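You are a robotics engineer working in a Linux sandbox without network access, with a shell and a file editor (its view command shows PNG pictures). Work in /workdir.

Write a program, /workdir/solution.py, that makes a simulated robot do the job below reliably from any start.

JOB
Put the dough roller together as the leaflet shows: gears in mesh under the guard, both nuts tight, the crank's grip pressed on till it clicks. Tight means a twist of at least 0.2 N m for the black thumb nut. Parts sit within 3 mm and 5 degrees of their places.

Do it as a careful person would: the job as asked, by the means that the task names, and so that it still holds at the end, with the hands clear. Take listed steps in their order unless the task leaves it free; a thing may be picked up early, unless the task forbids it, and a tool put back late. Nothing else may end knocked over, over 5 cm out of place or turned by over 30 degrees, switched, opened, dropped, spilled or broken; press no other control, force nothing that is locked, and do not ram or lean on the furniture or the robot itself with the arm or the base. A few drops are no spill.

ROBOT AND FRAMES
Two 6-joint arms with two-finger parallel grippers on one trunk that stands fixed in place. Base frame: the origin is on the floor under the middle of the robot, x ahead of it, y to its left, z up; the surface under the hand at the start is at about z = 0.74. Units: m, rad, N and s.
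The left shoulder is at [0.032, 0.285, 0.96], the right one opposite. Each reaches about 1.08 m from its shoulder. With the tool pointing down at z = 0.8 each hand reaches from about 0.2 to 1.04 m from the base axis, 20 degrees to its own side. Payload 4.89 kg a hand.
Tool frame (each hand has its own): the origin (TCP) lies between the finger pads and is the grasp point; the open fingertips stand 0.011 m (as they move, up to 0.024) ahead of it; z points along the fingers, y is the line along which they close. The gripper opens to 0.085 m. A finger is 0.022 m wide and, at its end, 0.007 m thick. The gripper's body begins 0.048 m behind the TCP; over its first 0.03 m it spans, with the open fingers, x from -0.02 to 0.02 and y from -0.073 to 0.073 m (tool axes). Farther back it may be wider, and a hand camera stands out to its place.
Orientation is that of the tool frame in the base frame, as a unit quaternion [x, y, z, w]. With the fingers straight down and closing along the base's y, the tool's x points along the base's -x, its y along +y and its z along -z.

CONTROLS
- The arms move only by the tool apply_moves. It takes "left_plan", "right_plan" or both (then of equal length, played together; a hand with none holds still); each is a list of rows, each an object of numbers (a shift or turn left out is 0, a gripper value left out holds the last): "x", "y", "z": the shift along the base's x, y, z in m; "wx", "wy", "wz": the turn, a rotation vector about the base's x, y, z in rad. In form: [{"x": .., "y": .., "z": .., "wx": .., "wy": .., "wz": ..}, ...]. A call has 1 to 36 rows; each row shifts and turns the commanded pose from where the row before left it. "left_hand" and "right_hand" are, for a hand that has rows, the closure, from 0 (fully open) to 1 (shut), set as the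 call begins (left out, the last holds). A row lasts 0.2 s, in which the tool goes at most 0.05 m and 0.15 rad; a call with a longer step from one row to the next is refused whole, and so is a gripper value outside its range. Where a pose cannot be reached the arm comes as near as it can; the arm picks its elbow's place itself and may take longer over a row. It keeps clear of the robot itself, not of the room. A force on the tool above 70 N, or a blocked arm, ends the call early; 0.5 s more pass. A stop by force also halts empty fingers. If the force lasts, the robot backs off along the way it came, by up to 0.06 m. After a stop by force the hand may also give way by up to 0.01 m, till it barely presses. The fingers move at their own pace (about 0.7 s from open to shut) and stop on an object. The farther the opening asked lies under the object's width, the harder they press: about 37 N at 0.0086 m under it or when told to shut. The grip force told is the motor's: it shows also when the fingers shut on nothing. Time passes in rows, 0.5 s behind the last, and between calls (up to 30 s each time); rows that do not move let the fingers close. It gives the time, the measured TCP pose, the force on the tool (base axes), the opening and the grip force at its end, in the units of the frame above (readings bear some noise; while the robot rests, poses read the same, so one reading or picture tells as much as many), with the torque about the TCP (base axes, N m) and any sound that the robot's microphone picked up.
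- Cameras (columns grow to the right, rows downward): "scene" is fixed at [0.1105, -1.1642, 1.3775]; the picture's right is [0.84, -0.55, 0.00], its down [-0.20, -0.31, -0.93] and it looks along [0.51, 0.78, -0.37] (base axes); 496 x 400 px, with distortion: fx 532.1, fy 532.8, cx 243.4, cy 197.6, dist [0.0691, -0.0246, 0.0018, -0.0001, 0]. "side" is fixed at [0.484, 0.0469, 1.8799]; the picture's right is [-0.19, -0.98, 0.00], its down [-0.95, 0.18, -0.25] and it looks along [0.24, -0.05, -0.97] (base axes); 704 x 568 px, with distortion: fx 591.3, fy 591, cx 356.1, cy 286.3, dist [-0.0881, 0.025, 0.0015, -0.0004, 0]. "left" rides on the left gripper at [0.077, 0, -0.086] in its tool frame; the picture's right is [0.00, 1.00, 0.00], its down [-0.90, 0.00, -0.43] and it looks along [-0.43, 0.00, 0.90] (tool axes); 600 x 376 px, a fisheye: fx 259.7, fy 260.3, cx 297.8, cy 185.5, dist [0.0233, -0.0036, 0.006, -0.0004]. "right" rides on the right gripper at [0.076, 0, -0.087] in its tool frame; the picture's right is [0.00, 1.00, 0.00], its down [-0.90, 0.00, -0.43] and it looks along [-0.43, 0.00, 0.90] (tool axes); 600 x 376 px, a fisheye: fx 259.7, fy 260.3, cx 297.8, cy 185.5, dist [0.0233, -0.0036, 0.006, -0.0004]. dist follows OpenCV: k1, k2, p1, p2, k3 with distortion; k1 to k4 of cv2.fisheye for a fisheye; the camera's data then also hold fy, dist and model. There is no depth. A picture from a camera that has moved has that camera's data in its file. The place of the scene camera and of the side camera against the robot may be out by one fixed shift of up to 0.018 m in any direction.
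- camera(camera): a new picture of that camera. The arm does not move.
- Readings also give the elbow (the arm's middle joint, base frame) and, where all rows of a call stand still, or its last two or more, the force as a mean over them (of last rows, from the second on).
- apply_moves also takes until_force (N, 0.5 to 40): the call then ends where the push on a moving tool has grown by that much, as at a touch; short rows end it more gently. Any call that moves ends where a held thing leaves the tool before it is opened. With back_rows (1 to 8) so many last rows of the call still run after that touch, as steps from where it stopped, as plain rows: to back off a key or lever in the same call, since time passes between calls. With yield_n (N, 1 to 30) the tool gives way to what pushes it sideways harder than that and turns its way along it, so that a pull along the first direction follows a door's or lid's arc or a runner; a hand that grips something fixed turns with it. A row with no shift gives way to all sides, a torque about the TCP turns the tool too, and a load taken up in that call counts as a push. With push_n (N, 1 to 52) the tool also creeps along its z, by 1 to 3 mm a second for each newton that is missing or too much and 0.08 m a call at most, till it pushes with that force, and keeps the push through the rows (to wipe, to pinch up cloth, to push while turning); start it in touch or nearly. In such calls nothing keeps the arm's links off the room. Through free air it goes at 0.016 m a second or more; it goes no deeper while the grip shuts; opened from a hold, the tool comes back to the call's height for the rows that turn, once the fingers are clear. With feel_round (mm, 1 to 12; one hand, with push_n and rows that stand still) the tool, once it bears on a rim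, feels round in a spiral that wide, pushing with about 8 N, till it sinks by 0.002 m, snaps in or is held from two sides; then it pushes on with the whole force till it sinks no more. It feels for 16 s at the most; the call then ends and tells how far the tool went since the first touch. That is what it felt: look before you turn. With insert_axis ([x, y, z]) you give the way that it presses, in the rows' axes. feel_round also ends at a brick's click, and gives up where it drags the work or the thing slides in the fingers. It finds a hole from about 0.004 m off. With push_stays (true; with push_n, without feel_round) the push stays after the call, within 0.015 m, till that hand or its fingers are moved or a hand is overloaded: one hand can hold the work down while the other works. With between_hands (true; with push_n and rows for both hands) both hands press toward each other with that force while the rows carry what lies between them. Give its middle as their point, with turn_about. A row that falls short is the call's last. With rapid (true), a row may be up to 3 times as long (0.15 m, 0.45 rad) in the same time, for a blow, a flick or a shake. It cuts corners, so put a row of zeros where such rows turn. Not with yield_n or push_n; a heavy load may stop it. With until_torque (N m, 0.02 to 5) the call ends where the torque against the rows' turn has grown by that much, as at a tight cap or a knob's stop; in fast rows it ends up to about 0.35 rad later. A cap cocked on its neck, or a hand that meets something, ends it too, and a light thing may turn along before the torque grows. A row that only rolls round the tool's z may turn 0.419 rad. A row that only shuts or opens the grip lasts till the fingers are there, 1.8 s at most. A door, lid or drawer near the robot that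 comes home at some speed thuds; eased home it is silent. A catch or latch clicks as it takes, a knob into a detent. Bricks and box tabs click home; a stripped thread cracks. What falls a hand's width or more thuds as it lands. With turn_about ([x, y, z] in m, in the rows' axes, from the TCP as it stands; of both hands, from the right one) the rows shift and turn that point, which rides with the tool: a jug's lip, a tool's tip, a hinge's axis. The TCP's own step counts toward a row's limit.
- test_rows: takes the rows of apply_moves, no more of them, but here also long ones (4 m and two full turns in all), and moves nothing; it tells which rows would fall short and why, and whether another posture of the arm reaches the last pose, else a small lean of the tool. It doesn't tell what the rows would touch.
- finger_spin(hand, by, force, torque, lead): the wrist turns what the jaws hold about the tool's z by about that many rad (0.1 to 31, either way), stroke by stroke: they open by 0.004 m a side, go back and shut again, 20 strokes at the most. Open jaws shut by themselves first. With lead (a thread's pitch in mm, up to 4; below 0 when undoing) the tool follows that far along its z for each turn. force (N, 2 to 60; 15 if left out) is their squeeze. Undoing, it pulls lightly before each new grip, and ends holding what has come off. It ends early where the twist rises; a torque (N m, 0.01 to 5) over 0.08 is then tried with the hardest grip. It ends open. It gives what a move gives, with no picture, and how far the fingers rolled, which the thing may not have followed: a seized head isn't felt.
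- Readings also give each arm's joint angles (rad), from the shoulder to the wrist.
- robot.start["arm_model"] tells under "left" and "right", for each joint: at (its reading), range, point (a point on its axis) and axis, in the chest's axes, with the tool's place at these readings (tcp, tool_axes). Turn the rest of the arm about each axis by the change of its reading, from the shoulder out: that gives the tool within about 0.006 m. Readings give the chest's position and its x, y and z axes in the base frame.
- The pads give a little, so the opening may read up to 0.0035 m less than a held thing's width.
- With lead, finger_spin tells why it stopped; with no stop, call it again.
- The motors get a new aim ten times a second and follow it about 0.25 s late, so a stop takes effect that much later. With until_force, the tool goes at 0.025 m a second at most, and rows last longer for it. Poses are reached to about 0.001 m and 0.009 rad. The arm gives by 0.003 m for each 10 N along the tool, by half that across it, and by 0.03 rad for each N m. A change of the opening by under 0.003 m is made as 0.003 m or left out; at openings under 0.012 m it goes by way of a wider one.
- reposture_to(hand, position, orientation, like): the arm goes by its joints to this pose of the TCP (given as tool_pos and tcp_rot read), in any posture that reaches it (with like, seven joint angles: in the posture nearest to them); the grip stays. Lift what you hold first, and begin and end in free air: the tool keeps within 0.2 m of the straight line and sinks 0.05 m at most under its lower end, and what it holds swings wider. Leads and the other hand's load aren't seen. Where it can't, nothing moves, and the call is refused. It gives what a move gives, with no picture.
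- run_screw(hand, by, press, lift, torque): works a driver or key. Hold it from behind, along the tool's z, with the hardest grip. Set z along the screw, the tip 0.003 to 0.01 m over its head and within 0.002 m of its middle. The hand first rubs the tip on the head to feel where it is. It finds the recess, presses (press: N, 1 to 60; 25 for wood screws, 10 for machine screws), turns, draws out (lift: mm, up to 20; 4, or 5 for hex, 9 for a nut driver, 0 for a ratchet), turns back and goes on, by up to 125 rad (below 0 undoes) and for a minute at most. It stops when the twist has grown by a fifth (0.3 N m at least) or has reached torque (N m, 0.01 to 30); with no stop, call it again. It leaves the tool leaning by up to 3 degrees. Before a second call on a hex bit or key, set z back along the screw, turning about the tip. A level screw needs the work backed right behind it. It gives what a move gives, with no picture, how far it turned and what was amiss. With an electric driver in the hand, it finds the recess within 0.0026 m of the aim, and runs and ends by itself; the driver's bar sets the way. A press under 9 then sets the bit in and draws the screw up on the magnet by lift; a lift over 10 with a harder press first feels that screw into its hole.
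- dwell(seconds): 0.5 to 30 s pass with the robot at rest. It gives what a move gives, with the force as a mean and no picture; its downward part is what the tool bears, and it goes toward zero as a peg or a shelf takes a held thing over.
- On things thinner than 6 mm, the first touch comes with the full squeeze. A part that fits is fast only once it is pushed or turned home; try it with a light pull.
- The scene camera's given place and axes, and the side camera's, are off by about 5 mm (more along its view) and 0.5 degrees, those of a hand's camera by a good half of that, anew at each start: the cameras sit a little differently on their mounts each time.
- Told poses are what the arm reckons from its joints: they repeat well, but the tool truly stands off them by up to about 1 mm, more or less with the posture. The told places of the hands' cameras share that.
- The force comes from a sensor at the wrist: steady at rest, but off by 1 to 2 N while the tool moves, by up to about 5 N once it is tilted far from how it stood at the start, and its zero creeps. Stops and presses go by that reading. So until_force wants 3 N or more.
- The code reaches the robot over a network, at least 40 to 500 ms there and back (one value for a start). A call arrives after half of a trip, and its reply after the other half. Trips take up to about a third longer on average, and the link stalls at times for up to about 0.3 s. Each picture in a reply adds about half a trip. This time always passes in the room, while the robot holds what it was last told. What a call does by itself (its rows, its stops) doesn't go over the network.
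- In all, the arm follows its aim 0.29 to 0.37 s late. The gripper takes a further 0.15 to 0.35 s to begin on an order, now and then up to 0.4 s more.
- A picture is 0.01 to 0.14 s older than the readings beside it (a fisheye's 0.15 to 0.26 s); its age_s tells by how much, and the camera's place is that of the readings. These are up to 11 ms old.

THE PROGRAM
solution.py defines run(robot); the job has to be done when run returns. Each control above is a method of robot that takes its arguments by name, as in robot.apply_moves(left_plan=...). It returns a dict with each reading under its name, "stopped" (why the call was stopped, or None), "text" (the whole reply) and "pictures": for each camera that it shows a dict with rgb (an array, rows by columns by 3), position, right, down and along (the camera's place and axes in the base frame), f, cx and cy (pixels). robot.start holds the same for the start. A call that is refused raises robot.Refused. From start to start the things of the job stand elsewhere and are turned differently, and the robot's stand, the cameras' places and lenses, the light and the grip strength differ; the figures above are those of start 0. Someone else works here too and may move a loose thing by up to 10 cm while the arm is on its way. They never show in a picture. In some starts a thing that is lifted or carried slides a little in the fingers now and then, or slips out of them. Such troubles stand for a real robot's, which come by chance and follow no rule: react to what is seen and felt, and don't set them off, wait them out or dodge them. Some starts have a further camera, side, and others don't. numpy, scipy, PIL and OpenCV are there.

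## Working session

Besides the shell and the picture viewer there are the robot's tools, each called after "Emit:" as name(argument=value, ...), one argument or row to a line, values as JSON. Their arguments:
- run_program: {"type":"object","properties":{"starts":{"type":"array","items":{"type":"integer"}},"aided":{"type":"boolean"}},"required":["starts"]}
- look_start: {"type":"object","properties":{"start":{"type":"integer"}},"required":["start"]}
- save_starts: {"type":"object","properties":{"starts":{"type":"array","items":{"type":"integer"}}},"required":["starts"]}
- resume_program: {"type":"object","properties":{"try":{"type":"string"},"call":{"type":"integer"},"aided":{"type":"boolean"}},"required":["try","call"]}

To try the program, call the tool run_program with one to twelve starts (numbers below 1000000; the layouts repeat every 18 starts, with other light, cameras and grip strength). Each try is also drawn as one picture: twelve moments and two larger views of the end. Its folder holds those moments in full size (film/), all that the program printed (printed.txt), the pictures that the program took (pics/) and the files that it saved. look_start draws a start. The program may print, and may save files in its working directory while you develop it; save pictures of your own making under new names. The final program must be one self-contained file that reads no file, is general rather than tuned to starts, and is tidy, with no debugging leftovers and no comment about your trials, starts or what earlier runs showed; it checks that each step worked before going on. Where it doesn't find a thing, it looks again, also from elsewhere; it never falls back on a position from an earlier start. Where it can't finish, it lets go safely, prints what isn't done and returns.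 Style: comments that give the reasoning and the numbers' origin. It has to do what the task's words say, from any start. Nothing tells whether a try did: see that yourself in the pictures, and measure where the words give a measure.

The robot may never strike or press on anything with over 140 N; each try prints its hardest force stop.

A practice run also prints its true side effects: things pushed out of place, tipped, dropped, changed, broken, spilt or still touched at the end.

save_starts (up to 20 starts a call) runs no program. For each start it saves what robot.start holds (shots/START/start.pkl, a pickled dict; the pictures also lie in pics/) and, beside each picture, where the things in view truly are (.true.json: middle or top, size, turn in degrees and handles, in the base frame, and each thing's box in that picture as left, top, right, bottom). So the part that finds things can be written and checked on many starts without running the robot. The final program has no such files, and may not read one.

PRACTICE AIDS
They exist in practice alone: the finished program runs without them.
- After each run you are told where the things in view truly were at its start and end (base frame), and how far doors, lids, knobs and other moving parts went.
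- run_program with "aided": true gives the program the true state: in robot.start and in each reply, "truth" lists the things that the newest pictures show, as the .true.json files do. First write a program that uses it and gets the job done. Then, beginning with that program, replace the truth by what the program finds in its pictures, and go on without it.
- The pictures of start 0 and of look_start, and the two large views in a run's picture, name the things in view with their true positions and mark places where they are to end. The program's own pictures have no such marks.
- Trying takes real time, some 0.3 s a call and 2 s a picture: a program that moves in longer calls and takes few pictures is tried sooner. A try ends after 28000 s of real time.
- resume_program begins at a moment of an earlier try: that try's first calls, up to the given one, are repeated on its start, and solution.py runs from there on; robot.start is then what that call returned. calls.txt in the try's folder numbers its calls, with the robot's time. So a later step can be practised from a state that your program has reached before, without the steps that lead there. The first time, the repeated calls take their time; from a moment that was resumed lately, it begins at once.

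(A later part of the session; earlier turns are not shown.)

```bash
cd /workdir; for r in 22 27 28 29 30 32 33 34; do echo == $r; grep -E "SETBACK|SLID|FIND|found|SITE|ASIDE|END|REFUSED" runs/020_start$r/log.txt | sed 's/  */ /g' | cut -c1-200;  grep -E "  enter" runs/020_start$r/log.txt | sed 's/  */ /g; s/\[ *0\. 0\. 0\. 0\.\]//; s/enter//' | tr '\n' ' '; echo; echo $(grep -E "  push " runs/020_start$r/log.txt | sed 's/  */ /g; s/\[ /[/' | awk '{printf "%s@%s%s ", $3, substr($4,2), ($NF=="True"?"*":"")}'); done
```

```text
== 22
[103] SITE stay cpu8
[135] SETBACK the bronze block is not where it was < do fill take grab >
[144] FIND AGAIN bronze block
[154] found [-33.87 87.98 0.1 ] [-0.01 0.01 -1.34]
[622] END t=2043.7 cpu105 ['snap']
[124]   -0.7 [173]   0.1 [199]   -0.6 [229]   0.1 [254]   1.6 [303]   0.2 [330]   0.6 [356]   -0.5 [381]   5.6 [410]   5.4 [443]   0.3 [489]   0.6 [547]   -2.3 [580]   6.1 
0.5@15.29 0.4@16.21 0.3@17.54 1.7@18.64 3.0@19.07 5.3@19.6 6.3@19.68 7.4@20.91 8.8@21.38 11.2@21.41 13.1@21.45 14.0@22.34* 16.8@22.45* 18.0@22.47*
== 27
[72] SITE stay cpu13
[133] SETBACK the bronze block is not where it was < do fill take grab >
[142] FIND AGAIN bronze block
[152] found [55.76 42.9 0.05] [ 0.02 0.03 -178.71]
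[654] END t=2063.1 cpu119 ['snap']
[94]   -0.1 [121]   -0.1 [171]   -0.6 [196]   -0.2 [228]   1.0 [252]   -0.6 [279]   0.9 [307]   -0.5 [336]   5.9 [366]   5.7 [395]   0.4 [426]   0.7 [469]   16.3 [480]   15.4 [492]  [ 0. 0. 0. 61.09] 15.5 [502]  [ 0. 0. 0. -61.09] 16.5 [514]  [ 0. 0. 0. 122.17] 16.4 [525]  [ 0. 0. 0. -122.17] 15.9 [537]  [0. 0. 0.9 0. ] 16.8 [550]  [ 0. 0. -0.9 0. ] 16.1 [562]  [0. 0.9 0. 0. ] -1.0 [616]   9.4 
0.1@16.78 -0.1@17.56 0.9@19.2 2.3@19.81 4.6@20.26 6.4@20.45 8.5@20.96 11.4@21.29 13.7@21.46 15.0@22.36* 18.2@22.52* 19.4@22.62*
== 28
[74] SITE [20. 0. 0.] [ -0. 0. 110.] cpu10
[541] END t=1903.7 cpu94 ['snap']
[127]   -0.2 [154]   1.1 [181]   0.1 [212]   0.3 [239]   0.1 [266]   0.5 [292]   1.4 [320]   -0.5 [346]   10.0 [374]   5.4 [404]   1.1 [433]   1.7 [474]   -0.8 [504]   11.1 
0.8@16.48 1.4@17.77 2.6@18.31 5.3@18.89 6.6@19.95 8.1@20.31 11.1@20.59 12.0@20.73 15.5@21.81* 17.7@21.95* 21.2@22.01*
== 29
[72] SITE stay cpu9
[106] SETBACK the bronze block is not where it was < do fill take grab >
[115] FIND AGAIN bronze block
[125] found [-23.09 -95.3 -0.01] [-0.01 0.02 -1.32]
[163] HELD 1 55 152 SLID [ 0.14 0.04 12.08 0.11 -0.74 -0.18]
[165] HELD 2 50 209 SLID [ 0.09 0.05 12.3 -0.13 -0.24 -0.32]
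[317] SETBACK the frame is not where it was < do fill fit_in enter line_up locate_frame >
[365] SETBACK the frame is not where it was < do fill fit_in enter line_up locate_frame >
[368] HELD 1 -7 49 SLID [-0.96 -0.38 6.39 0.22 3.21 0. ]
[458] SETBACK the frame is not where it was < do fill fit_in enter line_up locate_frame >
[539] HELD 1 -2 47 SLID [-0.84 0.25 1.19 -0.97 -6.41 1.06]
[541] HELD 2 -32 125 SLID [-0.26 0.01 -0.91 -1.07 -6.88 0.97]
[542] SETBACK the top plate has swung round in the fingers < do fill fit_in enter line_up >
[548] FIND AGAIN top plate
[563] found [ 216.53 254.07 -154.89] [1.82 0.05 7.31]
[563] FIND AGAIN top plate
[573] found [ 0.95 -0.1 2.99] [-11.29 2.83 179.57]
[573] SET ASIDE thumb nut
[596] FIND AGAIN top plate
[607] found [ 0.01 -0.07 0.29] [0.19 0.15 0.03]
[607] SETBACK no hand can bring the top plate to its place < do fill make_room >
[611] FIND AGAIN top plate
[621] found [ 0.05 0.12 -0.97] [ 22.03 -2.69 -178.53]
[621] SETBACK no hand can bring the top plate to its place < do fill make_room >
[622] END t=1649.1 cpu144 []
[94]   -0.3 [145]   -0.7 [178]   0.1 [205]   0.1 [230]   -0.5 [256]   -0.1 [294]   1.0 [347]   2.9 [358]   12.7 [401]   3.4 [411]   3.8 [423]  [-0.9 0. 0. 0. ] 20.1 [434]  [0. 0.9 0. 0. ] 3.1 [443]  [ 0. -0.9 0. 0. ] 3.1 [454]  [1.8 0. 0. 0. ] 2.7 [493]   2.7 [505]   2.8 [515]  [0. 1.8 0. 0. ] 2.6 [526]  [ 0. -1.8 0. 0. ] 19.4 [537]  [0.9 0. 0. 0. ] 3.0 

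== 30
[74] SITE [-80. -60. 0.] [ 0. -0. -110.] cpu13
[281] SETBACK stopped in row 9 (right hand): the held thing left the tool; the commanded pose is now the measured one < do fill set_down go >
[287] FIND AGAIN guard
[299] found [ -8.87 -19.02 3.64] [-6.23 -1.47 -5.32]
[464] HELD 1 40 186 SLID [-0.55 -0.12 6.18 -0.05 -1.07 -0.05]
[467] HELD 2 12 223 SLID [-0.83 0.27 6.5 -0.46 -1.06 -0.27]
[481] SETBACK there is no free way for the arm < do fill hexagon_roll look_at go route >
[481] END t=1908.0 cpu124 []
[127]   -0.5 [153]   0.2 [180]   -0.3 [210]   0.5 [237]   -0.1 [265]   0.8 [336]   1.0 [362]   0.7 [388]   6.0 [418]   5.9 [446]   1.4 [477]   1.3 

== 32
[73] SITE stay cpu11
[212] SETBACK the bronze block does not go in < do fill fit_in enter >
[270] SETBACK stopped in row 7 (right hand): the held thing left the tool; the commanded pose is now the measured one < do fill fit_in go >
[275] FIND AGAIN bronze block
[285] found [16.69 0.57 0.49] [ 0.74 0.18 179.79]
[285] FIND AGAIN bronze block
[295] found [0.02 0.18 0.11] [ 0.15 -0.11 0.2 ]
[306] HELD 1 53 99 SLID [-1.03 -0.17 3.64 0.01 -4.36 -0.04]
[309] HELD 2 112 163 SLID [ 0.19 0.12 1.31 0.25 -4.21 0.16]
[795] END t=2399.5 cpu191 ['snap']
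[93]   -0.1 [119]   45.7 [126]   41.6 [135]  [0.9 0. 0. 0. ] 55.9 [147]  [-0.9 0. 0. 0. ] 56.0 [155]  [0. 0.9 0. 0. ] 59.1 [166]  [ 0. -0.9 0. 0. ] 48.0 [177]  [1.8 0. 0. 0. ] 47.2 [188]  [-1.8 0. 0. 0. ] 56.8 [199]  [0. 1.8 0. 0. ] 61.3 [210]  [ 0. -1.8 0. 0. ] 48.0 [253]   0.5 [322]   63.1 [333]   32.2 [343]  [0.9 0. 0. 0. ] 62.1 [358]  [-0.9 0. 0. 0. ] 12.9 [369]  [0. 0.9 0. 0. ] 63.2 [375]  [ 0. -0.9 0. 0. ] 62.7 [390]  [1.8 0. 0. 0. ] 62.3 [399]  [-1.8 0. 0. 0. ] 0.6 [425]   0.1 [454]   0.7 [479]   -0.6 [507]   1.1 [536]   0.3 [584]   6.0 [611]   5.7 [640]   1.0 [664]   1.6 [702]   -1.5 [734]   25.1 [742]   24.0 [748]  [0. 0. 0.9 0. ] 23.6 [758]  [ 0. 0. -0.9 0. ] 6.3 
3.4@13.33 4.3@13.79 5.8@14.09 8.7@14.59 11.3@14.82 14.4@15.12 16.9@15.05 18.0@15.41 19.8@16.36* 21.4@16.54* 23.3@16.77*
== 33
[73] SITE stay cpu11
[527] END t=1755.6 cpu97 ['snap']
[93]   -0.5 [123]   -0.8 [152]   -0.2 [178]   -0.0 [203]   -0.6 [229]   -0.4 [255]   1.0 [280]   -0.3 [306]   5.3 [334]   5.6 [376]   0.9 [403]   0.7 [458]   -1.5 [487]   9.3 
1.0@16.21 0.9@17.51 2.2@18.21 3.3@18.81 5.8@19.71 6.6@20.11 9.6@20.31 11.7@20.41 13.1@21.61 15.5@21.81 16.9@21.91 18.5@22.81* 20.4@22.81* 22.6@22.91*
== 34
[72] SITE stay cpu11
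[148] HELD 1 98 141 SLID [-2.36 -0.06 2.95 -0. -6.09 -0.18]
[235] SETBACK the bronze block does not go in < do fill fit_in enter >
[266] HELD 1 107 162 SLID [-1.46 -0.05 2.86 0.26 -8.43 -0.01]
[268] HELD 2 157 223 SLID [-0.62 -0.24 1.1 1.49 -9.41 0.56]
[626] END t=1969.8 cpu135 ['snap']
[94]   -0.6 [121]   -0.7 [146]   3.4 [157]   48.3 [165]  [0.9 0. 0. 0. ] 47.7 [172]  [-0.9 0. 0. 0. ] 45.6 [182]  [0. 0.9 0. 0. ] 44.1 [194]  [ 0. -0.9 0. 0. ] 41.5 [204]  [1.8 0. 0. 0. ] 41.9 [215]  [-1.8 0. 0. 0. ] 63.2 [223]  [0. 1.8 0. 0. ] 58.0 [232]  [ 0. -1.8 0. 0. ] 41.3 [273]   -0.3 [302]   0.2 [329]   -0.6 [358]   1.4 [382]   1.0 [408]   0.8 [435]   5.9 [465]   5.7 [496]   1.6 [522]   1.2 [557]   -0.9 [589]   -2.8 
2.6@9.44 5.1@9.85 5.3@9.94 8.3@10.34 10.7@10.64 13.5@11.03 14.2@11.83* 15.6@11.94* 19.1@12.15*
```

View /workdir/runs/020_start29/film.png

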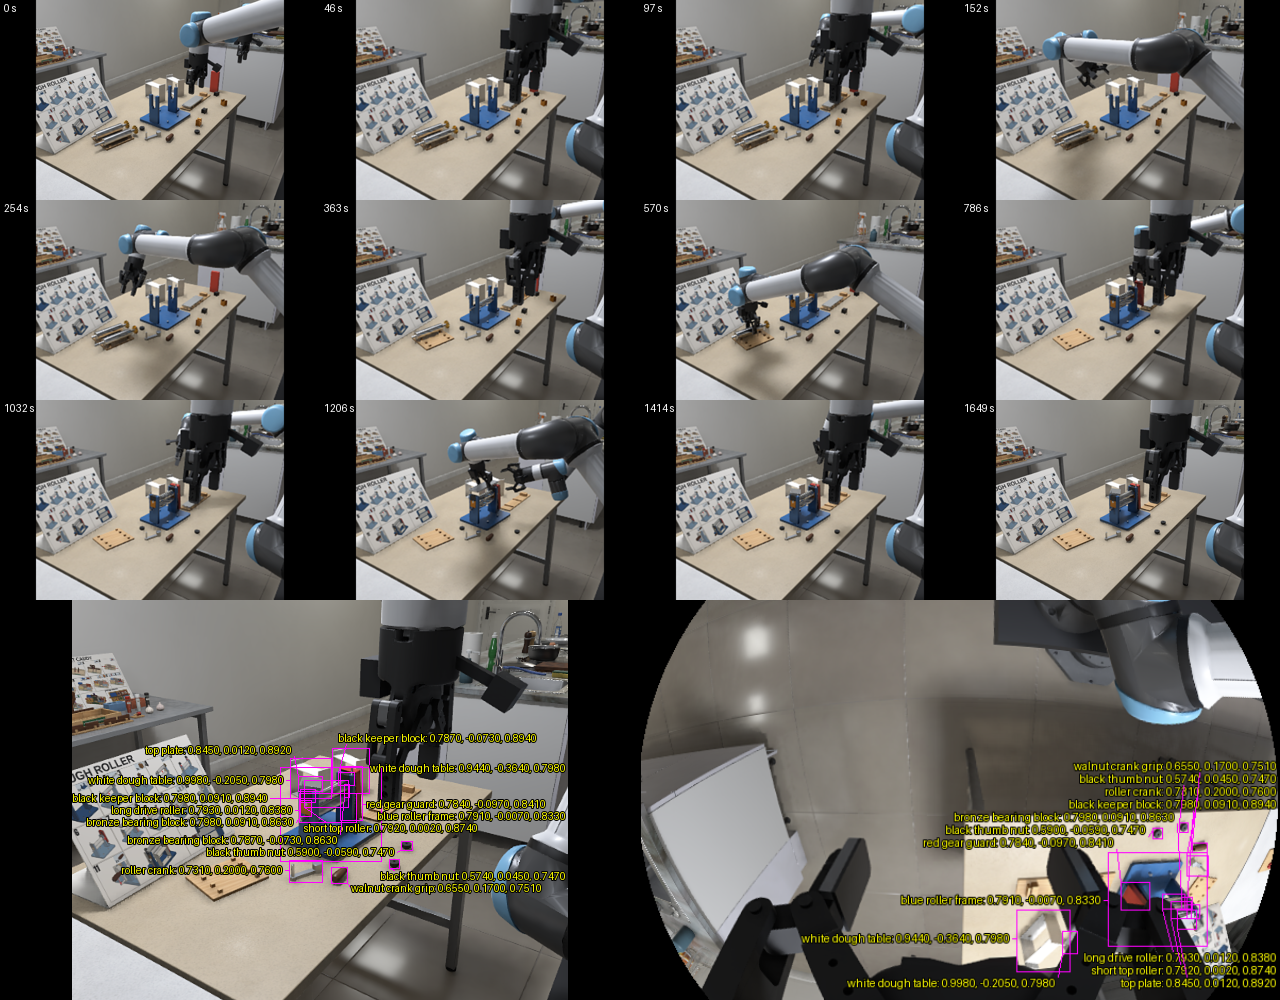

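```bash
cd /workdir; ls; wc -l src/*; ls runs | tail -30; cat src/q_job.py
```

```text
dev
pics
runs
shots
solution.py
src
start0
   108 src/a_base.py
   148 src/b_shape.py
    32 src/c_grip.py
   199 src/d_view.py
   133 src/e_parts.py
   132 src/f_kinds.py
   172 src/g_kin.py
    94 src/h_arms.py
   243 src/i_find.py
   119 src/j_world.py
   196 src/k_mover.py
   124 src/l_plan.py
   295 src/m_eyes.py
   171 src/n_hands.py
   130 src/o_places.py
   184 src/p_site.py
   340 src/q_job.py
  2820 total
009_start1
009_start7
010_start7
011_start7
012_start7
013_start7
014_start7
015_start7
016_start7
017_start19
017_start2
017_start3
017_start5
017_start6
017_start8
018_start8
019_start18
019_start21
019_start23
019_start24
019_start26
019_start35
020_start22
020_start27
020_start28
020_start29
020_start30
020_start32
020_start33
020_start34


# ---------------------------------------------------------------------------------------------
# The job
# ---------------------------------------------------------------------------------------------

class Job:
    ATTEMPTS = 6
    # The push (N) at which a loose fit counts as blocked or as seated. Parts slide in the fingers at 19 N.
    SEATING_FORCE = 8.0
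    # Half as much again as the job asks for, as the wrist's reading errs by some hundredths (N m).
    NUT_TORQUE = 0.3
    # Push fits take up to 45 N, but the machine slides over the table at about 26 N unless it is held down.
    PRESSING_FORCE, HOLDING_FORCE = 50.0, 30.0
    # How far a part may be from its seat: what the job allows, less the error of the measurement.
    SEAT_DISTANCE, SEAT_ANGLE = 2.5 * MM, 4.0

    def __init__(self, robot):
        self.arms, self.world = Arms(robot), World()
        self.kinds, self.mover = self.world.kinds, Mover(self.arms, self.world)
        self.eyes = Eyes(self.arms, self.world, self.mover)
        self.handler = Handler(self.arms, self.world, self.mover, self.eyes)
        self.places = leaflet_places(self.kinds)
        self.crank_place, self.grip_place = self.places[-2:]
        self.tight_nuts = []

    def fast(self, place):
        """Whether a part needs no more screwing or pressing. The grip is the only one that snaps."""
        if place is self.grip_place:
            return any("snap" in sound or "click" in sound for sound in self.arms.sounds)
        return place.kind is not self.kinds.nut or place in self.tight_nuts

    def undone(self):
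        return [place.name + " (not fast)" * place.filled for place in self.places
                if not (place.filled and self.fast(place))]

    def work(self):
        self.prepare()
        self.persist(Siting(self.handler, self.places).arrange)
        for place in self.places:
            self.persist(self.do, place)
        self.persist(self.review)

    def finish(self):
        """Sets down what is still held, and takes the hands clear."""
        with contextlib.suppress(Setback):
            self.handler.empty_hands()
        for hand in HANDS:
            with contextlib.suppress(Setback):
                if self.handler.holds(hand):
                    self.handler.let_go(hand)
                self.mover.park(hand)

    def persist(self, step, *arguments):
        """Repeats a step after a setback, with empty hands and the frame measured anew."""
        for attempt in range(self.ATTEMPTS):
            try:
                if attempt:
                    self.handler.empty_hands()
                    self.eyes.inspect(self.world.frame)
                return step(*arguments)
            except Setback:
                if attempt == self.ATTEMPTS - 1:
                    raise

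    def prepare(self):
        for hand in HANDS:
            rise = max(0, Eyes.SURVEY_HEIGHT - self.arms.aim[hand][2, 3])
            self.arms.slide(hand, moved(self.arms.aim[hand], rise * EZ), 0.04)
        self.eyes.take_stock(self.eyes.get_bearings())

    def do(self, place):
        """One step of the leaflet, from wherever an earlier attempt has left it."""
        self.check(place, [] if place.filled else [self.mover.look(self.fill(place))])
        if not self.fast(place):
            self.check(place, [self.mover.look(self.press_grip() if place is self.grip_place else self.tighten(place))])
        if not self.fast(place):
            raise Setback(f"the {place.kind.name} is not fast")

    def review(self):
        """A last look at the parts that the top plate does not lock in."""
        views = self.eyes.views_of(self.world.frame, 3, 0.33, (40, 60))
        for place in self.places[[place.kind for place in self.places].index(self.kinds.guard):]:
            if place.filled:
                self.check(place, views)
            else:
                self.do(place)

    def start_of(self, thing, place):
        """The stop at which a part is taken. One that is stuck on its way in comes out the same way."""
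        frame, items = self.world.frame.pose, self.world.items(thing)
        if thing is place.thing and place.engaged(frame):
            return Stop(thing.kind, thing.pose, items, (place.way - place.offset(frame)) @ frame[:3, :3].T)
        return Stop(thing.kind, thing.pose, items)

    def fill(self, place):
        """Brings a part to its place, setting it down and taking it anew if need be. Returns the last hand."""
        world = self.world
        self.arms.sounds.clear()
        if place is self.crank_place and not place.engaged(world.frame.pose):
            # The drive roller turns by some degrees as it settles into its seats.
            place.seat = crank_seat(self.eyes.hexagon_roll())
        if place.thing is None:
            goal = place.stop(world.frame.pose, world.items())
            place.thing = min((thing for thing in world.loose if thing.kind is place.kind),
                              key=lambda thing: plan_carries(self.start_of(thing, place), [goal])[0])
        thing = place.thing
        for _ in range(5):
            self.eyes.inspect(thing)
            start, goal = self.start_of(thing, place), place.stop(world.frame.pose, world.items(thing))
            carry = self.handler.plan(thing, start, goal)
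            if carry is None:
                self.make_room(thing, goal)
                continue
            _, stop, h, j = carry
            self.handler.take(thing, start, h, j)
            if stop is goal:
                self.fit_in(place, HANDS[h], *goal.choice(h, j))
                return HANDS[h]
            self.handler.set_down(HANDS[h], stop)
        raise Setback(f"the {thing.kind.name} does not come to lie as it should")

    def make_room(self, thing, goal):
        """Sets aside the loose part that lies nearest to this one or to its goal."""
        spots = np.array([thing.middle, goal.pose[:3, 3]])[:, :2]
        gaps = {other: np.linalg.norm(spots - other.middle[:2], axis=1).min() - other.kind.shape.radius
                for other in self.world.loose if other is not thing}
        if min(gaps.values(), default=1) > 0.15:
            raise Setback(f"no hand can bring the {thing.kind.name} to its place")
        room = Shape([box(-120, 120, -120, 120, 0, 100)], step=500)
        self.handler.set_aside(min(gaps, key=gaps.get), [(room, shift(x, y, FLOOR)) for x, y in spots])

    def fit_in(self, place, hand, target, play):
        """Lines the held part up by sight, puts it home and lets go."""
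        # The variant of the seat, under the part's symmetry, that the plan chose.
        variant = inverse(self.world.frame.pose @ place.seat) @ target

        def tool_for(off, twist=offset()):
            seat = moved(twisted(place.seat, twist), off)
            return self.world.frame.pose @ seat @ variant @ inverse(self.mover.loads[hand][1])

        self.mover.go(hand, tool_for(place.way[0]))
        try:
            self.line_up(place, hand, functools.partial(tool_for, place.way[0]), tool_for(0))
            self.handler.guarded(hand, tool_for(place.way[1]))
            self.enter(place, hand, tool_for)
        except Setback:
            if self.handler.holds(hand):
                self.mover.troubles.append(tool_for(0))
                depth = (self.arms.aim[hand] - tool_for(0))[:3, 3] @ self.world.frame.pose[:3, :3] @ place.out
                for off in place.way[::-1]:
                    if off @ place.out > depth:
                        self.arms.slide(hand, tool_for(off), 0.005)
            raise
        try:
            self.mover.park(OTHER[hand])
            if place.kind is self.kinds.nut:
                self.screw(place, hand)
            if place is self.crank_place:
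                self.hang_crank(hand)
        finally:
            self.handler.release(hand, play)
            place.thing.seat = inverse(self.world.frame.pose) @ place.thing.pose

    def line_up(self, place, hand, wanted, home, twice=False):
        """Measures frame and part in one picture, and moves the tool to the pose that wanted() then gives.
        The other hand may look too; it keeps clear of this one's way home."""
        for count in range(3):
            view = self.mover.look(hand)
            self.eyes.locate_frame(view)
            self.eyes.locate_held(hand, view, home, twice and count == 0)
            in_hand = self.mover.loads[hand][1]
            if gap_between(in_hand @ place.kind.grasps[self.handler.grasps[hand]], np.eye(4))[1] > 15:
                raise Setback(f"the {place.kind.name} has swung round in the fingers")
            if place is self.grip_place:
                self.follow_crank(view)
            corners = apply(in_hand, place.kind.shape.corners)
            miss = np.abs(apply(wanted(), corners) - apply(view.tool, corners)).max()
            stopped = miss > 0.25 * MM and self.arms.settle(hand, wanted(), corners[:, 2].max())
            if stopped:
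                raise Setback(stopped)
            if miss < 2 * MM:
                return

    def enter(self, place, hand, tool_for):
        """Feels the part in from the last point of its way. Where it is blocked, it looks from the
        side too, and then tries beside. Level fits lie across the own camera's view, so they always do."""
        for count, twist in enumerate(itertools.chain([offset()] * 2, itertools.islice(place.tries, 8))):
            self.line_up(place, hand, functools.partial(tool_for, place.way[-1], twist), tool_for(0),
                         twice=count > 0 or place.out[2] < 0.5)
            self.arms.slide(hand, tool_for(-3 * MM * place.out, twist), 1 * MM, until_force=self.SEATING_FORCE)
            if not self.handler.holds(hand):
                raise Setback(f"the {place.kind.name} has slipped")
            # The arm gives under the push, and the stop leaves the tool where it barely presses.
            short = (self.arms.tool(hand) - tool_for(0, twist))[:3, 3] @ self.world.frame.pose[:3, :3] @ place.out
            L('  enter', twist[:4] * 1e3, round(short * 1e3, 1))  #DBG
            if short < place.rest + self.SEAT_DISTANCE:
                return
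            self.arms.slide(hand, tool_for(place.way[-1], twist), 0.004)
        raise Setback(f"the {place.kind.name} does not go in")

    def screw(self, place, hand):
        """Runs a nut down its stud until it is tight. One call of the control makes up to five turns."""
        for _ in range(6):
            stopped = self.arms.call("finger_spin", [hand], hand=hand, by=31, lead=1.0, torque=self.NUT_TORQUE)
            L('  screw', (inverse(self.world.frame.pose @ place.seat) @ self.arms.tool(hand) @ self.mover.loads[hand][1])[:3, 3] * 1e3)  #DBG
            if "rose to the torque" in str(stopped):
                self.tight_nuts.append(place)
            if stopped:
                break
        self.mover.loads[hand] = place.thing, inverse(self.arms.tool(hand)) @ self.world.frame.pose @ place.seat

    def tighten(self, place):
        """Goes on with a nut that is on its stud but not yet tight. Returns the hand."""
        nut = place.thing
        stop = Stop(nut.kind, nut.pose, self.world.items(nut), (), functools.partial(place.liking, self.world.frame.pose))
        cost, h, j = stop.cheapest()
        if not np.isfinite(cost):
            raise Setback("no hand can turn the nut")
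        self.handler.take(nut, stop, h, j)
        try:
            self.screw(place, HANDS[h])
        finally:
            self.handler.release(HANDS[h], stop.choice(h, j)[1])
        return HANDS[h]

    def follow_crank(self, view):
        """Notes how the crank hangs, which sets the grip's place too. Returns its roll."""
        crank, grip = self.crank_place, self.grip_place
        roll = self.eyes.crank_roll(crank.thing, view)
        crank.seat, grip.seat = crank_seat(roll), crank_seat(roll) @ GRIP_ON_CRANK
        self.world.move(crank.thing, self.world.frame.pose @ crank.seat)
        return roll

    def hang_crank(self, hand):
        """Turns the crank, and the rollers with it, until it hangs straight down as in the leaflet."""
        view = self.mover.look(hand)
        self.eyes.locate_frame(view)
        roll = self.follow_crank(view)
        crank, tool, axis = self.crank_place.thing, self.arms.aim[hand], self.world.frame.pose @ DRIVE_SEAT
        self.mover.loads[hand] = crank, inverse(view.tool) @ crank.pose
        if abs(roll) > 1.5:
            # The shaft rolls up its seat by some degrees before it slides, and would roll back by as much.
            beyond = -roll - 7 * np.sign(roll)
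            turns = np.r_[np.linspace(0, beyond, 15), np.linspace(beyond, -roll, 4)]
            self.arms.follow({hand: [axis @ turn(EX, by) @ inverse(axis) @ tool for by in turns]})

    def check(self, place, views):
        """Makes sure that a part sits at its place: in one of the views, or else in one from elsewhere."""
        thing, frame, expected = place.thing, self.world.frame, place.thing.seat
        allowed = self.SEAT_DISTANCE + (0 if self.fast(place) else place.rest)
        views, sightings = list(views), []
        for count in range(len(views) + 3):
            if count == len(views):
                views.append(self.eyes.view_of_fitted(thing, views))
            self.eyes.locate_frame(views[count])
            if place in (self.crank_place, self.grip_place):
                self.follow_crank(views[count])
            seat = thing.kind.nearest_turn(place.seat, expected)
            seats = [moved(seat, up * place.out) for up in np.arange(0, place.way[-1] @ place.out, 3 * MM)]
            quality = self.eyes.locate_fitted(thing, views[count], seats) / thing.kind.clarity
            distance, angle = thing.kind.misfit(thing.seat, place.seat)
            if quality > Eyes.DOUBTFUL and distance < allowed and angle < self.SEAT_ANGLE:
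                return
            sightings.append((quality, thing.seat))
            self.world.move(thing, frame.pose @ expected)
        quality, seat = max(sightings, key=lambda sighting: sighting[0])
        thing.pose, thing.seat, thing.fallen = frame.pose @ seat, None, quality < Eyes.LIKELY
        raise Setback(f"the {thing.kind.name} does not sit at its place")

    def pressing_poses(self):
        """The hand that pushes on the grip, its tool pose, and the other hand's on the machine, or None."""
        frame, items, plans = self.world.frame.pose, self.world.items(), []
        for hand in HANDS:
            push = pressing_stop(frame, self.grip_place.thing.pose, items).shun(self.mover.wariness).only(hand)
            cost, _, j = push.cheapest()
            if np.isfinite(cost):
                tool = push.pose @ PUSH.grasps[j]
                hold = Stop(HOLD_DOWN, frame, items).shun(self.mover.wariness).only(OTHER[hand], joints_for(hand, tool))
                effort, _, k = hold.cheapest()
                plans.append((cost + min(effort, 10), hand, tool, frame @ HOLD_DOWN.grasps[k] if effort < 10 else None))
        if not plans:
            raise Setback("no hand can push on the grip")
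        return min(plans, key=lambda plan: plan[0])[1:]

    @contextlib.contextmanager
    def holding_down(self, hand, tool):
        """For as long as this lasts, the hand's shut fingertips press the machine to the table."""
        self.arms.open_to(hand, 0)
        self.mover.go(hand, tool @ shift(z=-Stop.RUN_IN), alone=False)
        try:
            self.handler.guarded(hand, tool)
            self.arms.follow({hand: [tool]}, rest=12, push_n=self.HOLDING_FORCE, push_stays=True)
            yield
        finally:
            self.handler.withdraw(hand, 0)
            self.arms.aim[hand] = self.arms.tool(hand)
            self.mover.park(hand)

    def press_grip(self):
        """Pushes on the grip's end with the shut fingertips, as their friction is too weak for
        the fit, in small steps until it has clicked. Returns the hand."""
        arms, inward = self.arms, self.world.frame.pose[:3, 0]
        hand, tool, hold = self.pressing_poses()
        before = moved(tool, -PUSH_RUN * inward)
        self.mover.park(OTHER[hand])
        arms.open_to(hand, 0)
        self.mover.go(hand, before @ shift(z=-Stop.RUN_IN))
        try:
            self.handler.guarded(hand, before)
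            with contextlib.nullcontext() if hold is None else self.holding_down(OTHER[hand], hold):
                idle = arms.force(hand)
                arms.slide(hand, moved(tool, 0.016 * inward), 1.5 * MM, until_force=6)
                # Each step adds some 2.5 N. Two more follow the click, to take the grip fully home.
                # The tool gives way by 5 mm at most; if it goes farther, the machine slides.
                touch, extra = arms.tool(hand), 2
                for _ in range(30):
                    L('  push', round((idle - arms.force(hand)) @ inward, 1), (arms.tool(hand) - tool)[:3, 3] @ self.world.frame.pose[:3, :3] * 1e3, arms.force(OTHER[hand]), self.fast(self.grip_place))  #DBG
                    extra -= self.fast(self.grip_place)
                    if (extra < 0 or (idle - arms.force(hand)) @ inward > self.PRESSING_FORCE
                            or (arms.tool(hand) - touch)[:3, 3] @ inward > 0.012):
                        break
                    arms.slide(hand, moved(arms.aim[hand], 1.2 * MM * inward))
                arms.slide(hand, before, 0.004)
        finally:
            arms.slide(hand, before, 0.004)
            self.handler.withdraw(hand, 0.05)
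        return hand


def run(robot):
    job = Job(robot)
    try:
        job.work()
    except Setback as setback:
        print(f"Stopped: {setback}. Not done: {', '.join(job.undone()) or 'the last look at the whole'}.")
    else:
        print("The dough roller is put together.")
    finally:
        job.finish()
```

```bash
cd /workdir; cat src/a_base.py src/c_grip.py src/f_kinds.py src/h_arms.py
```

```text
"""Puts the dough roller together in the order of its leaflet.

The hands' cameras do all the seeing. A survey finds the parts by their outlines and colours, and
pictures of the frame from many sides measure how each camera sits on its hand. From then on each
part is measured just before it is taken, and again in the hand, in one picture with the place it
goes to, so that the errors of arm and camera cancel. Every fit is felt going in and looked at
afterwards; a part that was moved, slid or fell is looked for anew and taken again.
"""

import contextlib
import functools
import itertools

import cv2
import numpy as np
from scipy import ndimage
from scipy.spatial import ConvexHull
from scipy.spatial.transform import Rotation

MM = 0.001
EX, EY, EZ = np.eye(3)
HANDS = ("left", "right")
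OTHER = {"left": "right", "right": "left"}
# The height of the table's top, from the robot's description.
FLOOR = 0.74


class Setback(Exception):
    """A step went wrong in a way that a fresh look and another attempt may mend."""


# ---------------------------------------------------------------------------------------------
# Poses: 4 x 4 matrices, in metres. Where it says so, a function takes stacks of them as well.
# ---------------------------------------------------------------------------------------------

def unit(v):
    v = np.asarray(v, float)
    return v / (np.linalg.norm(v, axis=-1, keepdims=True) + 1e-12)


def pose(rotation=None, position=(0, 0, 0)):
    T = np.eye(4)
    if rotation is not None:
        T[:3, :3] = rotation
    T[:3, 3] = position
    return T


def shift(x=0.0, y=0.0, z=0.0):
    return pose(None, (x, y, z))


def turn(axis, degrees):
    return pose(cv2.Rodrigues(np.radians(degrees) * np.asarray(axis, float))[0])


def inverse(T):
    return pose(T[:3, :3].T, -T[:3, :3].T @ T[:3, 3])


def apply(T, points):
    return np.asarray(points, float) @ T[:3, :3].T + T[:3, 3]


def moved(T, by):
    """T, or a stack, shifted in the outer axes."""
    T = T.copy()
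    T[..., :3, 3] += by
    return T


def twisted(T, twist):
    """T shifted by twist[:3] and turned about its own origin by twist[3:], in the outer axes."""
    return pose(cv2.Rodrigues(np.array(twist[3:], float))[0] @ T[:3, :3], T[:3, 3] + twist[:3])


def twist_between(A, B):
    return np.r_[B[:3, 3] - A[:3, 3], Rotation.from_matrix(B[:3, :3] @ A[:3, :3].T).as_rotvec()]


def gap_between(A, B):
    """Distance (m) and angle (degrees) between two poses."""
    twist = twist_between(A, B)
    return np.linalg.norm(twist[:3]), np.degrees(np.linalg.norm(twist[3:]))


def line_between(A, B, step, swing=0.14):
    """Evenly spaced poses after A up to B, at most step (m) and swing (rad) apart."""
    twist = twist_between(A, B)
    count = int(max(np.linalg.norm(twist[:3]) / step, np.linalg.norm(twist[3:]) / swing)) + 1
    return [twisted(A, twist * (k + 1) / count) for k in range(count)]


def axes_from(z, y):
    """The rotation with this z axis whose y axis lies nearest to the given one."""
    z = unit(z)
    x = unit(np.cross(y, z))
    return np.stack([x, np.cross(z, x), z], 1)


def levelled(T):
    """T turned by the least angle that makes its z axis point straight up."""
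    return twisted(T, np.r_[0, 0, 0, np.cross(T[:3, 2], EZ)])


def grounded(T):
    """T levelled, and with its origin on the table."""
    return moved(levelled(T), (FLOOR - T[2, 3]) * EZ)


def finger_lead(opening):
    """How far the fingertips stand ahead of the TCP. The fingers swing on 57.5 mm links, which
    gives the 11 mm (open) to 24 mm (nearly shut) of the robot's description."""
    return (np.sqrt(57.5 ** 2 - (opening / MM / 2 - 5.5) ** 2) - 33.0) * MM


def link(a, b, radius, half_width):
    a, b = np.array(a, float), np.array(b, float)
    run = unit(b - a) * radius
    side = np.array([-run[1], run[0]])
    return prism([a - run + side, b + run + side, b + run - side, a - run - side], -half_width, half_width, "x")


_GRIPPERS = {}


def gripper_shape(opening):
    """The gripper in its tool frame, as it hides things from its own camera."""
    key = int(round(opening / (0.5 * MM)))
    if key not in _GRIPPERS:
        inner, tip = key / 4, finger_lead(key * 0.5 * MM) / MM
        solids = [box(-30, 30, -38, 38, -140, -66)]
        for s in (1, -1):
            solids += [box(-11, 11, s * inner, s * (inner + 7.5), tip - 37.5, tip),
                       link((s * (inner + 8), tip - 24), (s * (inner + 8), tip - 44), 6, 8),
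                       link((s * (inner + 8), tip - 44), (s * (inner + 25.5), tip - 51), 6.5, 14),
                       link((s * 13, -77.5), (s * (inner + 7.5), tip - 44.5), 6, 19.5),
                       link((s * (55 + inner / 6), -64 - inner * 0.56), (s * (inner + 25.5), tip - 51), 6, 14)]
        _GRIPPERS[key] = Shape(solids, step=6)
    return _GRIPPERS[key]


class Kind:
    """A sort of thing: its shape, its colours, the ways it can lie, and its symmetries."""

    def __init__(self, name, shape, colour, clarity, downs=(-EZ,), turns=(np.eye(4),), perch=None, gold_from=None):
        """clarity is the quality that judge() usually gives the real thing; downs holds the directions
        that can point down; perch is the height (mm) at which it lies on its board."""
        self.name, self.shape, self.clarity, self.turns = name, shape, clarity, np.array(turns)
        # Poses on a level surface, with the middle over the origin; the usual one comes first.
        self.rests = [self._resting(unit(down)) for down in downs]
        self.first_rest = self.rests[0] if perch is None else shift(*(-shape.middle[:2]), perch * MM)
        inner = self._inner_points()
        golden = inner[:, 0] > (np.inf if gold_from is None else gold_from * MM)
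        self.patches = [(colour, inner[~golden])] + [("gold", inner[golden])] * bool(golden.any())
        self.grasps, self.widths, self.grasp_costs = np.zeros((0, 4, 4)), np.zeros(0), np.zeros(0)
        self.spheres = self._cover()

    def _resting(self, down):
        tilt = turn(unit(np.cross(down, -EZ)) if down[2] < 0.99 else EX, np.degrees(np.arccos(-down[2])))
        x, y, _ = apply(tilt, self.shape.middle)
        return shift(-x, -y, -apply(tilt, self.shape.corners)[:, 2].min()) @ tilt

    def footing(self, T):
        """The height of the surface that the thing would rest on at T."""
        return apply(T, self.shape.corners)[:, 2].min()

    def nearest_turn(self, T, like):
        """T under the symmetry that brings it nearest to the other pose."""
        poses = T @ self.turns
        return poses[np.einsum("nij,ij->n", poses[:, :3, :3], like[:3, :3]).argmax()]

    def misfit(self, A, B):
        """Distance (m) and angle (degrees) between two poses; a round part's spin does not count."""
        middle = shift(*self.shape.middle)
        distance, angle = gap_between(self.nearest_turn(A, B) @ middle, B @ middle)
        if len(self.turns) > 4:
            axis = unit(twist_between(*self.turns[:2])[3:])
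            angle = np.degrees(np.arccos(min(1, (A[:3, :3] @ axis) @ (B[:3, :3] @ axis))))
        return distance, angle

    def alike(self, A, B):
        distance, angle = gap_between(self.nearest_turn(A, B), B)
        return distance < 6 * MM and angle < 20

    def _inner_points(self):
        """Points spread through the solids: wherever they are seen from, they show the surface."""
        random = np.random.default_rng(0)
        total = sum(np.prod(half) for _, half in self.shape.boxes)
        points = np.concatenate([middle + half * random.uniform(-0.8, 0.8, (int(150 * np.prod(half) / total), 3))
                                 for middle, half in self.shape.boxes])
        return points[self.shape.distance(points) < 0]

    def _cover(self):
        """Small spheres over the surface, by which a carried thing is kept clear of the others."""
        points = np.r_[self.shape.corners, self.shape.edges[:, :3], self.shape.outline(np.ones(3))[0]]
        cell = max(0.008, self.shape.radius / 6)
        points = points[np.unique(np.round(points / cell), axis=0, return_index=True)[1]]
        return np.c_[points, np.full(len(points), 2 * MM)]

    def pinch(self, point, across, width, bites, toward=-EZ, leans=range(-180, 180, 15), cost=0.0):
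        """Adds the grasps that close across the given direction on a point (mm), with the fingertips
        each of the bites (mm) past it, leaning every way that leaves the hand clear of the part."""
        body = Obstacles([(self.shape, np.eye(4))], room=False)
        spheres = hand_spheres((width + 10) * MM)
        for lean, bite, side in itertools.product(leans, bites, (1, -1)):
            z = apply(turn(across, lean), toward)
            tcp = np.array(point) * MM + z * (bite * MM - finger_lead(width * MM))
            grasp = pose(axes_from(z, side * np.array(across)), tcp)
            if body.clearance(placed(grasp, spheres)) > 0.5 * MM or self.name.endswith("roller"):
                self.grasps = np.r_[self.grasps, [grasp]]
                self.widths = np.r_[self.widths, width * MM]
                self.grasp_costs = np.r_[self.grasp_costs, cost + 0.12 * (max(bites) - bite)]


def spun(axis, count):
    return [turn(axis, 360 * k / count) for k in range(count)]


class Kinds:
    """All kinds. Grasp widths are the measured sizes; bites keep the fingertips off the neighbours."""

    def __init__(self):
        sides = (-EZ, EX, EY, EZ)
        self.frame = Kind("frame", frame_shape(), "blue", 0.6)
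        self.leaflet = Kind("leaflet", leaflet_shape(), "pale", 0.35)
        self.leaflet.patches.append(("blue", MM * np.array([on_leaflet(y, z) for y, z in LEAFLET_BLUES])))
        self.rack = Kind("rollers' rack", rack_shape(), "wood", 0.4)
        self.board = Kind("plate's board", plate_board_shape(), "wood", 0.4)
        # On the table a roller lies on its gear and its body's far end, at a slope of 0.9 degrees.
        lying = [(-0.016, 0, -1)]
        self.drive = Kind("drive roller", roller_shape(True), "pale", 0.4, lying, spun(EX, 6), 28.8, gold_from=96)
        self.top = Kind("top roller", roller_shape(False), "pale", 0.4, lying, spun(EX, 12), 28.8, gold_from=96)
        self.bronze = Kind("bronze block", block_shape(35.4, 22.8), "gold", 0.48, sides, spun(EZ, 2))
        self.keeper = Kind("keeper", block_shape(25), "dark", 0.5, sides[:3],
                           spun(EZ, 2) + [shift(z=25 * MM) @ turn(axis, 180) for axis in (EX, EY)])
        self.guard = Kind("guard", guard_shape(), "red", 0.68, (-EZ, -EX, EX, EY, -EY))
        self.plate = Kind("top plate", plate_shape(), "pale", 0.72, turns=spun(EZ, 2), perch=15.5)
        self.nut = Kind("thumb nut", nut_shape(), "dark", 0.72, (-EZ, EZ, EX), spun(EZ, 24))
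        self.table = Kind("dough table", dough_table_shape(), "pale", 0.56, (-EZ, EY, EZ, EX), spun(EZ, 2))
        self.crank = Kind("crank", crank_shape(), "pale", 0.56, (-EZ, (0.044, 1, 0), (0.044, -1, 0)))
        # The grip lies on its cone, whose flank slopes by 2.5 in 32.
        self.grip = Kind("crank grip", grip_shape(), "brown", 0.7, ((32, 0, -2.5), -EZ, EZ), spun(EZ, 24))
        self._add_grasps()
        # The loose parts and their numbers, the plainest first: each one found is ruled out for the next.
        # Both rollers are looked for as the short one.
        self.stock = [(self.guard, 1), (self.plate, 1), (self.top, 2), (self.table, 2), (self.bronze, 2),
                      (self.grip, 1), (self.nut, 2), (self.keeper, 2), (self.crank, 1)]
        self.fixtures = self.frame, self.leaflet, self.rack, self.board

    def _add_grasps(self):
        for s in (1, -1):
            self.frame.pinch((s * POST_X, s * STUD_Y, 150), EX, 13.2, [14], leans=range(-40, 41, 10))
        for roller, roll in itertools.product((self.drive, self.top), np.arange(-30, 31, 7.5)):
            # The gear draws the centre of mass about 12 mm toward its end.
            roller.pinch((12, 0, 0), turn(EX, roll)[:3, 1], 33.8, [9], -turn(EX, roll)[:3, 2], range(-45, 46, 15))
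        for block, height in ((self.bronze, 35.4), (self.keeper, 25)):
            block.pinch((0, 0, height - 6), EX, 20.9, [1, 3, 6, 10], leans=range(-60, 61, 15))
            block.pinch((0, 0, height / 2), EX, 20.9, [3, 8], cost=1)
            block.pinch((0, 0, height / 2), EY, 34.3, [0, 5], cost=1)
        self.guard.pinch((0, 0, 134), EY, 54.8, [0, 6, 12], leans=range(-90, 91, 15))
        self.guard.pinch((0, 0, 80), EY, 54.8, [2, 6], cost=1)
        self.guard.pinch((0, 0, 134), EX, 21, [6, 12], leans=range(-90, 91, 15), cost=2)
        self.plate.pinch((0, 0, 4), EY, 56, [0, 2.5, 5, 8], leans=range(-45, 46, 15))
        self.nut.pinch((0, 0, 9.7), EY, 25.9, [0, 2.5, 5])
        for x in (-66.9, 66.9):
            self.table.pinch((x, 0, 108), EX, 4, [2, 5, 8], leans=range(-45, 46, 15))
            for y in (-17, 17):
                self.table.pinch((x, y, 60), EX, 4, [8], cost=2)
        self.crank.pinch((0, 0, 13), EY, 23.9, [1, 4, 8, 11], leans=range(-60, 61, 15))
        self.crank.pinch((CRANK_THROW, 0, 28), EX, 8, [1, 5], cost=2)
        self.grip.pinch((0, 0, 38), EY, 22.9, [3, 6, 9])


# ---------------------------------------------------------------------------------------------
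# Talking to the robot
# ---------------------------------------------------------------------------------------------

class Arms:
    """Moves the hands through absolute poses, and keeps the latest readings."""

    ROWS_PER_CALL = 36

    def __init__(self, robot):
        self.robot, self.reading = robot, robot.start
        self.aim = {hand: self.tool(hand) for hand in HANDS}
        self.sounds = []
        # How each camera sits on its hand as told (a mean, as single readings are rounded),
        # and the correction to that, which calibrate() measures.
        self.told_mounts = {hand: [] for hand in HANDS}
        self.mounts = {hand: np.eye(4) for hand in HANDS}

    def tool(self, hand):
        return pose(Rotation.from_quat(self.reading[hand + "_tcp_rot"]).as_matrix(), self.reading[hand + "_tool_pos"])

    def joints(self, hand):
        q = joints_for(hand, self.tool(hand))
        return q if np.isfinite(q).all() else np.delete(self.reading[hand + "_joint angles"], 2)

    def opening(self, hand):
        return self.reading[hand + "_grip_width"]

    def force(self, hand):
        return np.array(self.reading[hand + "_wrist_force"])

    def call(self, control, hands, **arguments):
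        """Runs a control that moves these hands; tells why it stopped, or None."""
        try:
            self.reading = getattr(self.robot, control)(**arguments)
        except self.robot.Refused as refusal:
            raise Setback(f"the robot refused: {refusal}") from refusal
        if self.reading.get("heard"):
            self.sounds.append(str(self.reading["heard"]))
        for hand in hands:
            # A stop, and any control that steers by itself, leaves the aim at the measured pose.
            if self.reading["stopped"] or control != "apply_moves":
                self.aim[hand] = self.tool(hand)
        return self.reading["stopped"]

    def follow(self, paths, rest=2, **options):
        """Plays a list of poses for each hand, then rests so many rows, as the arm runs late."""
        paths = {hand: [*path, *[path[-1]] * rest] for hand, path in paths.items()}
        for first in range(0, max(map(len, paths.values())), self.ROWS_PER_CALL):
            plans, ends = {}, {}
            for hand, path in paths.items():
                part = [self.aim[hand], *path[first:first + self.ROWS_PER_CALL]]
                plans[hand + "_plan"] = [dict(zip(("x", "y", "z", "wx", "wy", "wz"), map(float, twist_between(a, b))))
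                                         for a, b in zip(part, part[1:])]
                ends[hand] = part[-1]
            stopped = self.call("apply_moves", paths, **plans, **options)
            if stopped:
                return stopped
            self.aim.update(ends)
        return None

    def slide(self, hand, goal, step=0.025, **options):
        return self.follow({hand: line_between(self.aim[hand], goal, step)}, **options)

    def settle(self, hand, goal, lever=0.0):
        """Reaches goal as exactly as the arm can, for a point that far ahead of the TCP.

        The arm ignores errors under 1 mm and 0.009 rad, but follows a larger step well. So the
        goal is approached from just beyond those bounds, and what is still missing is added."""
        aside = goal @ shift(z=-3 * MM) @ turn(EZ, 1.5)
        for _ in range(3):
            stopped = self.follow({hand: [*line_between(self.aim[hand], aside, 0.02), goal]})
            if stopped:
                return stopped
            miss = twist_between(goal, self.tool(hand))
            if np.linalg.norm(miss[:3] + np.cross(miss[3:], lever * goal[:3, 2])) < 0.45 * MM:
                break
            self.aim[hand] = self.tool(hand)
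        return None

    def open_to(self, hand, width):
        """Sets the opening, and waits for the fingers, which may begin up to 0.75 s late."""
        if abs(width - self.opening(hand)) > 3 * MM:
            closure = float(np.clip(1 - width / FULL_OPENING, 0, 1))
            self.follow({hand: [self.aim[hand]]}, rest=4, **{hand + "_hand": closure})

    def look(self, hand, known):
        picture = self.robot.camera(camera=hand)["pictures"][hand]
        view = View(hand, picture, self.mounts, opening=self.opening(hand), known=known)
        self.told_mounts[hand].append(twist_between(CAMERA_ON_TOOL, inverse(self.tool(hand)) @ view.told))
        view.tool = view.told @ inverse(twisted(CAMERA_ON_TOOL, np.median(self.told_mounts[hand], 0)))
        return view
```

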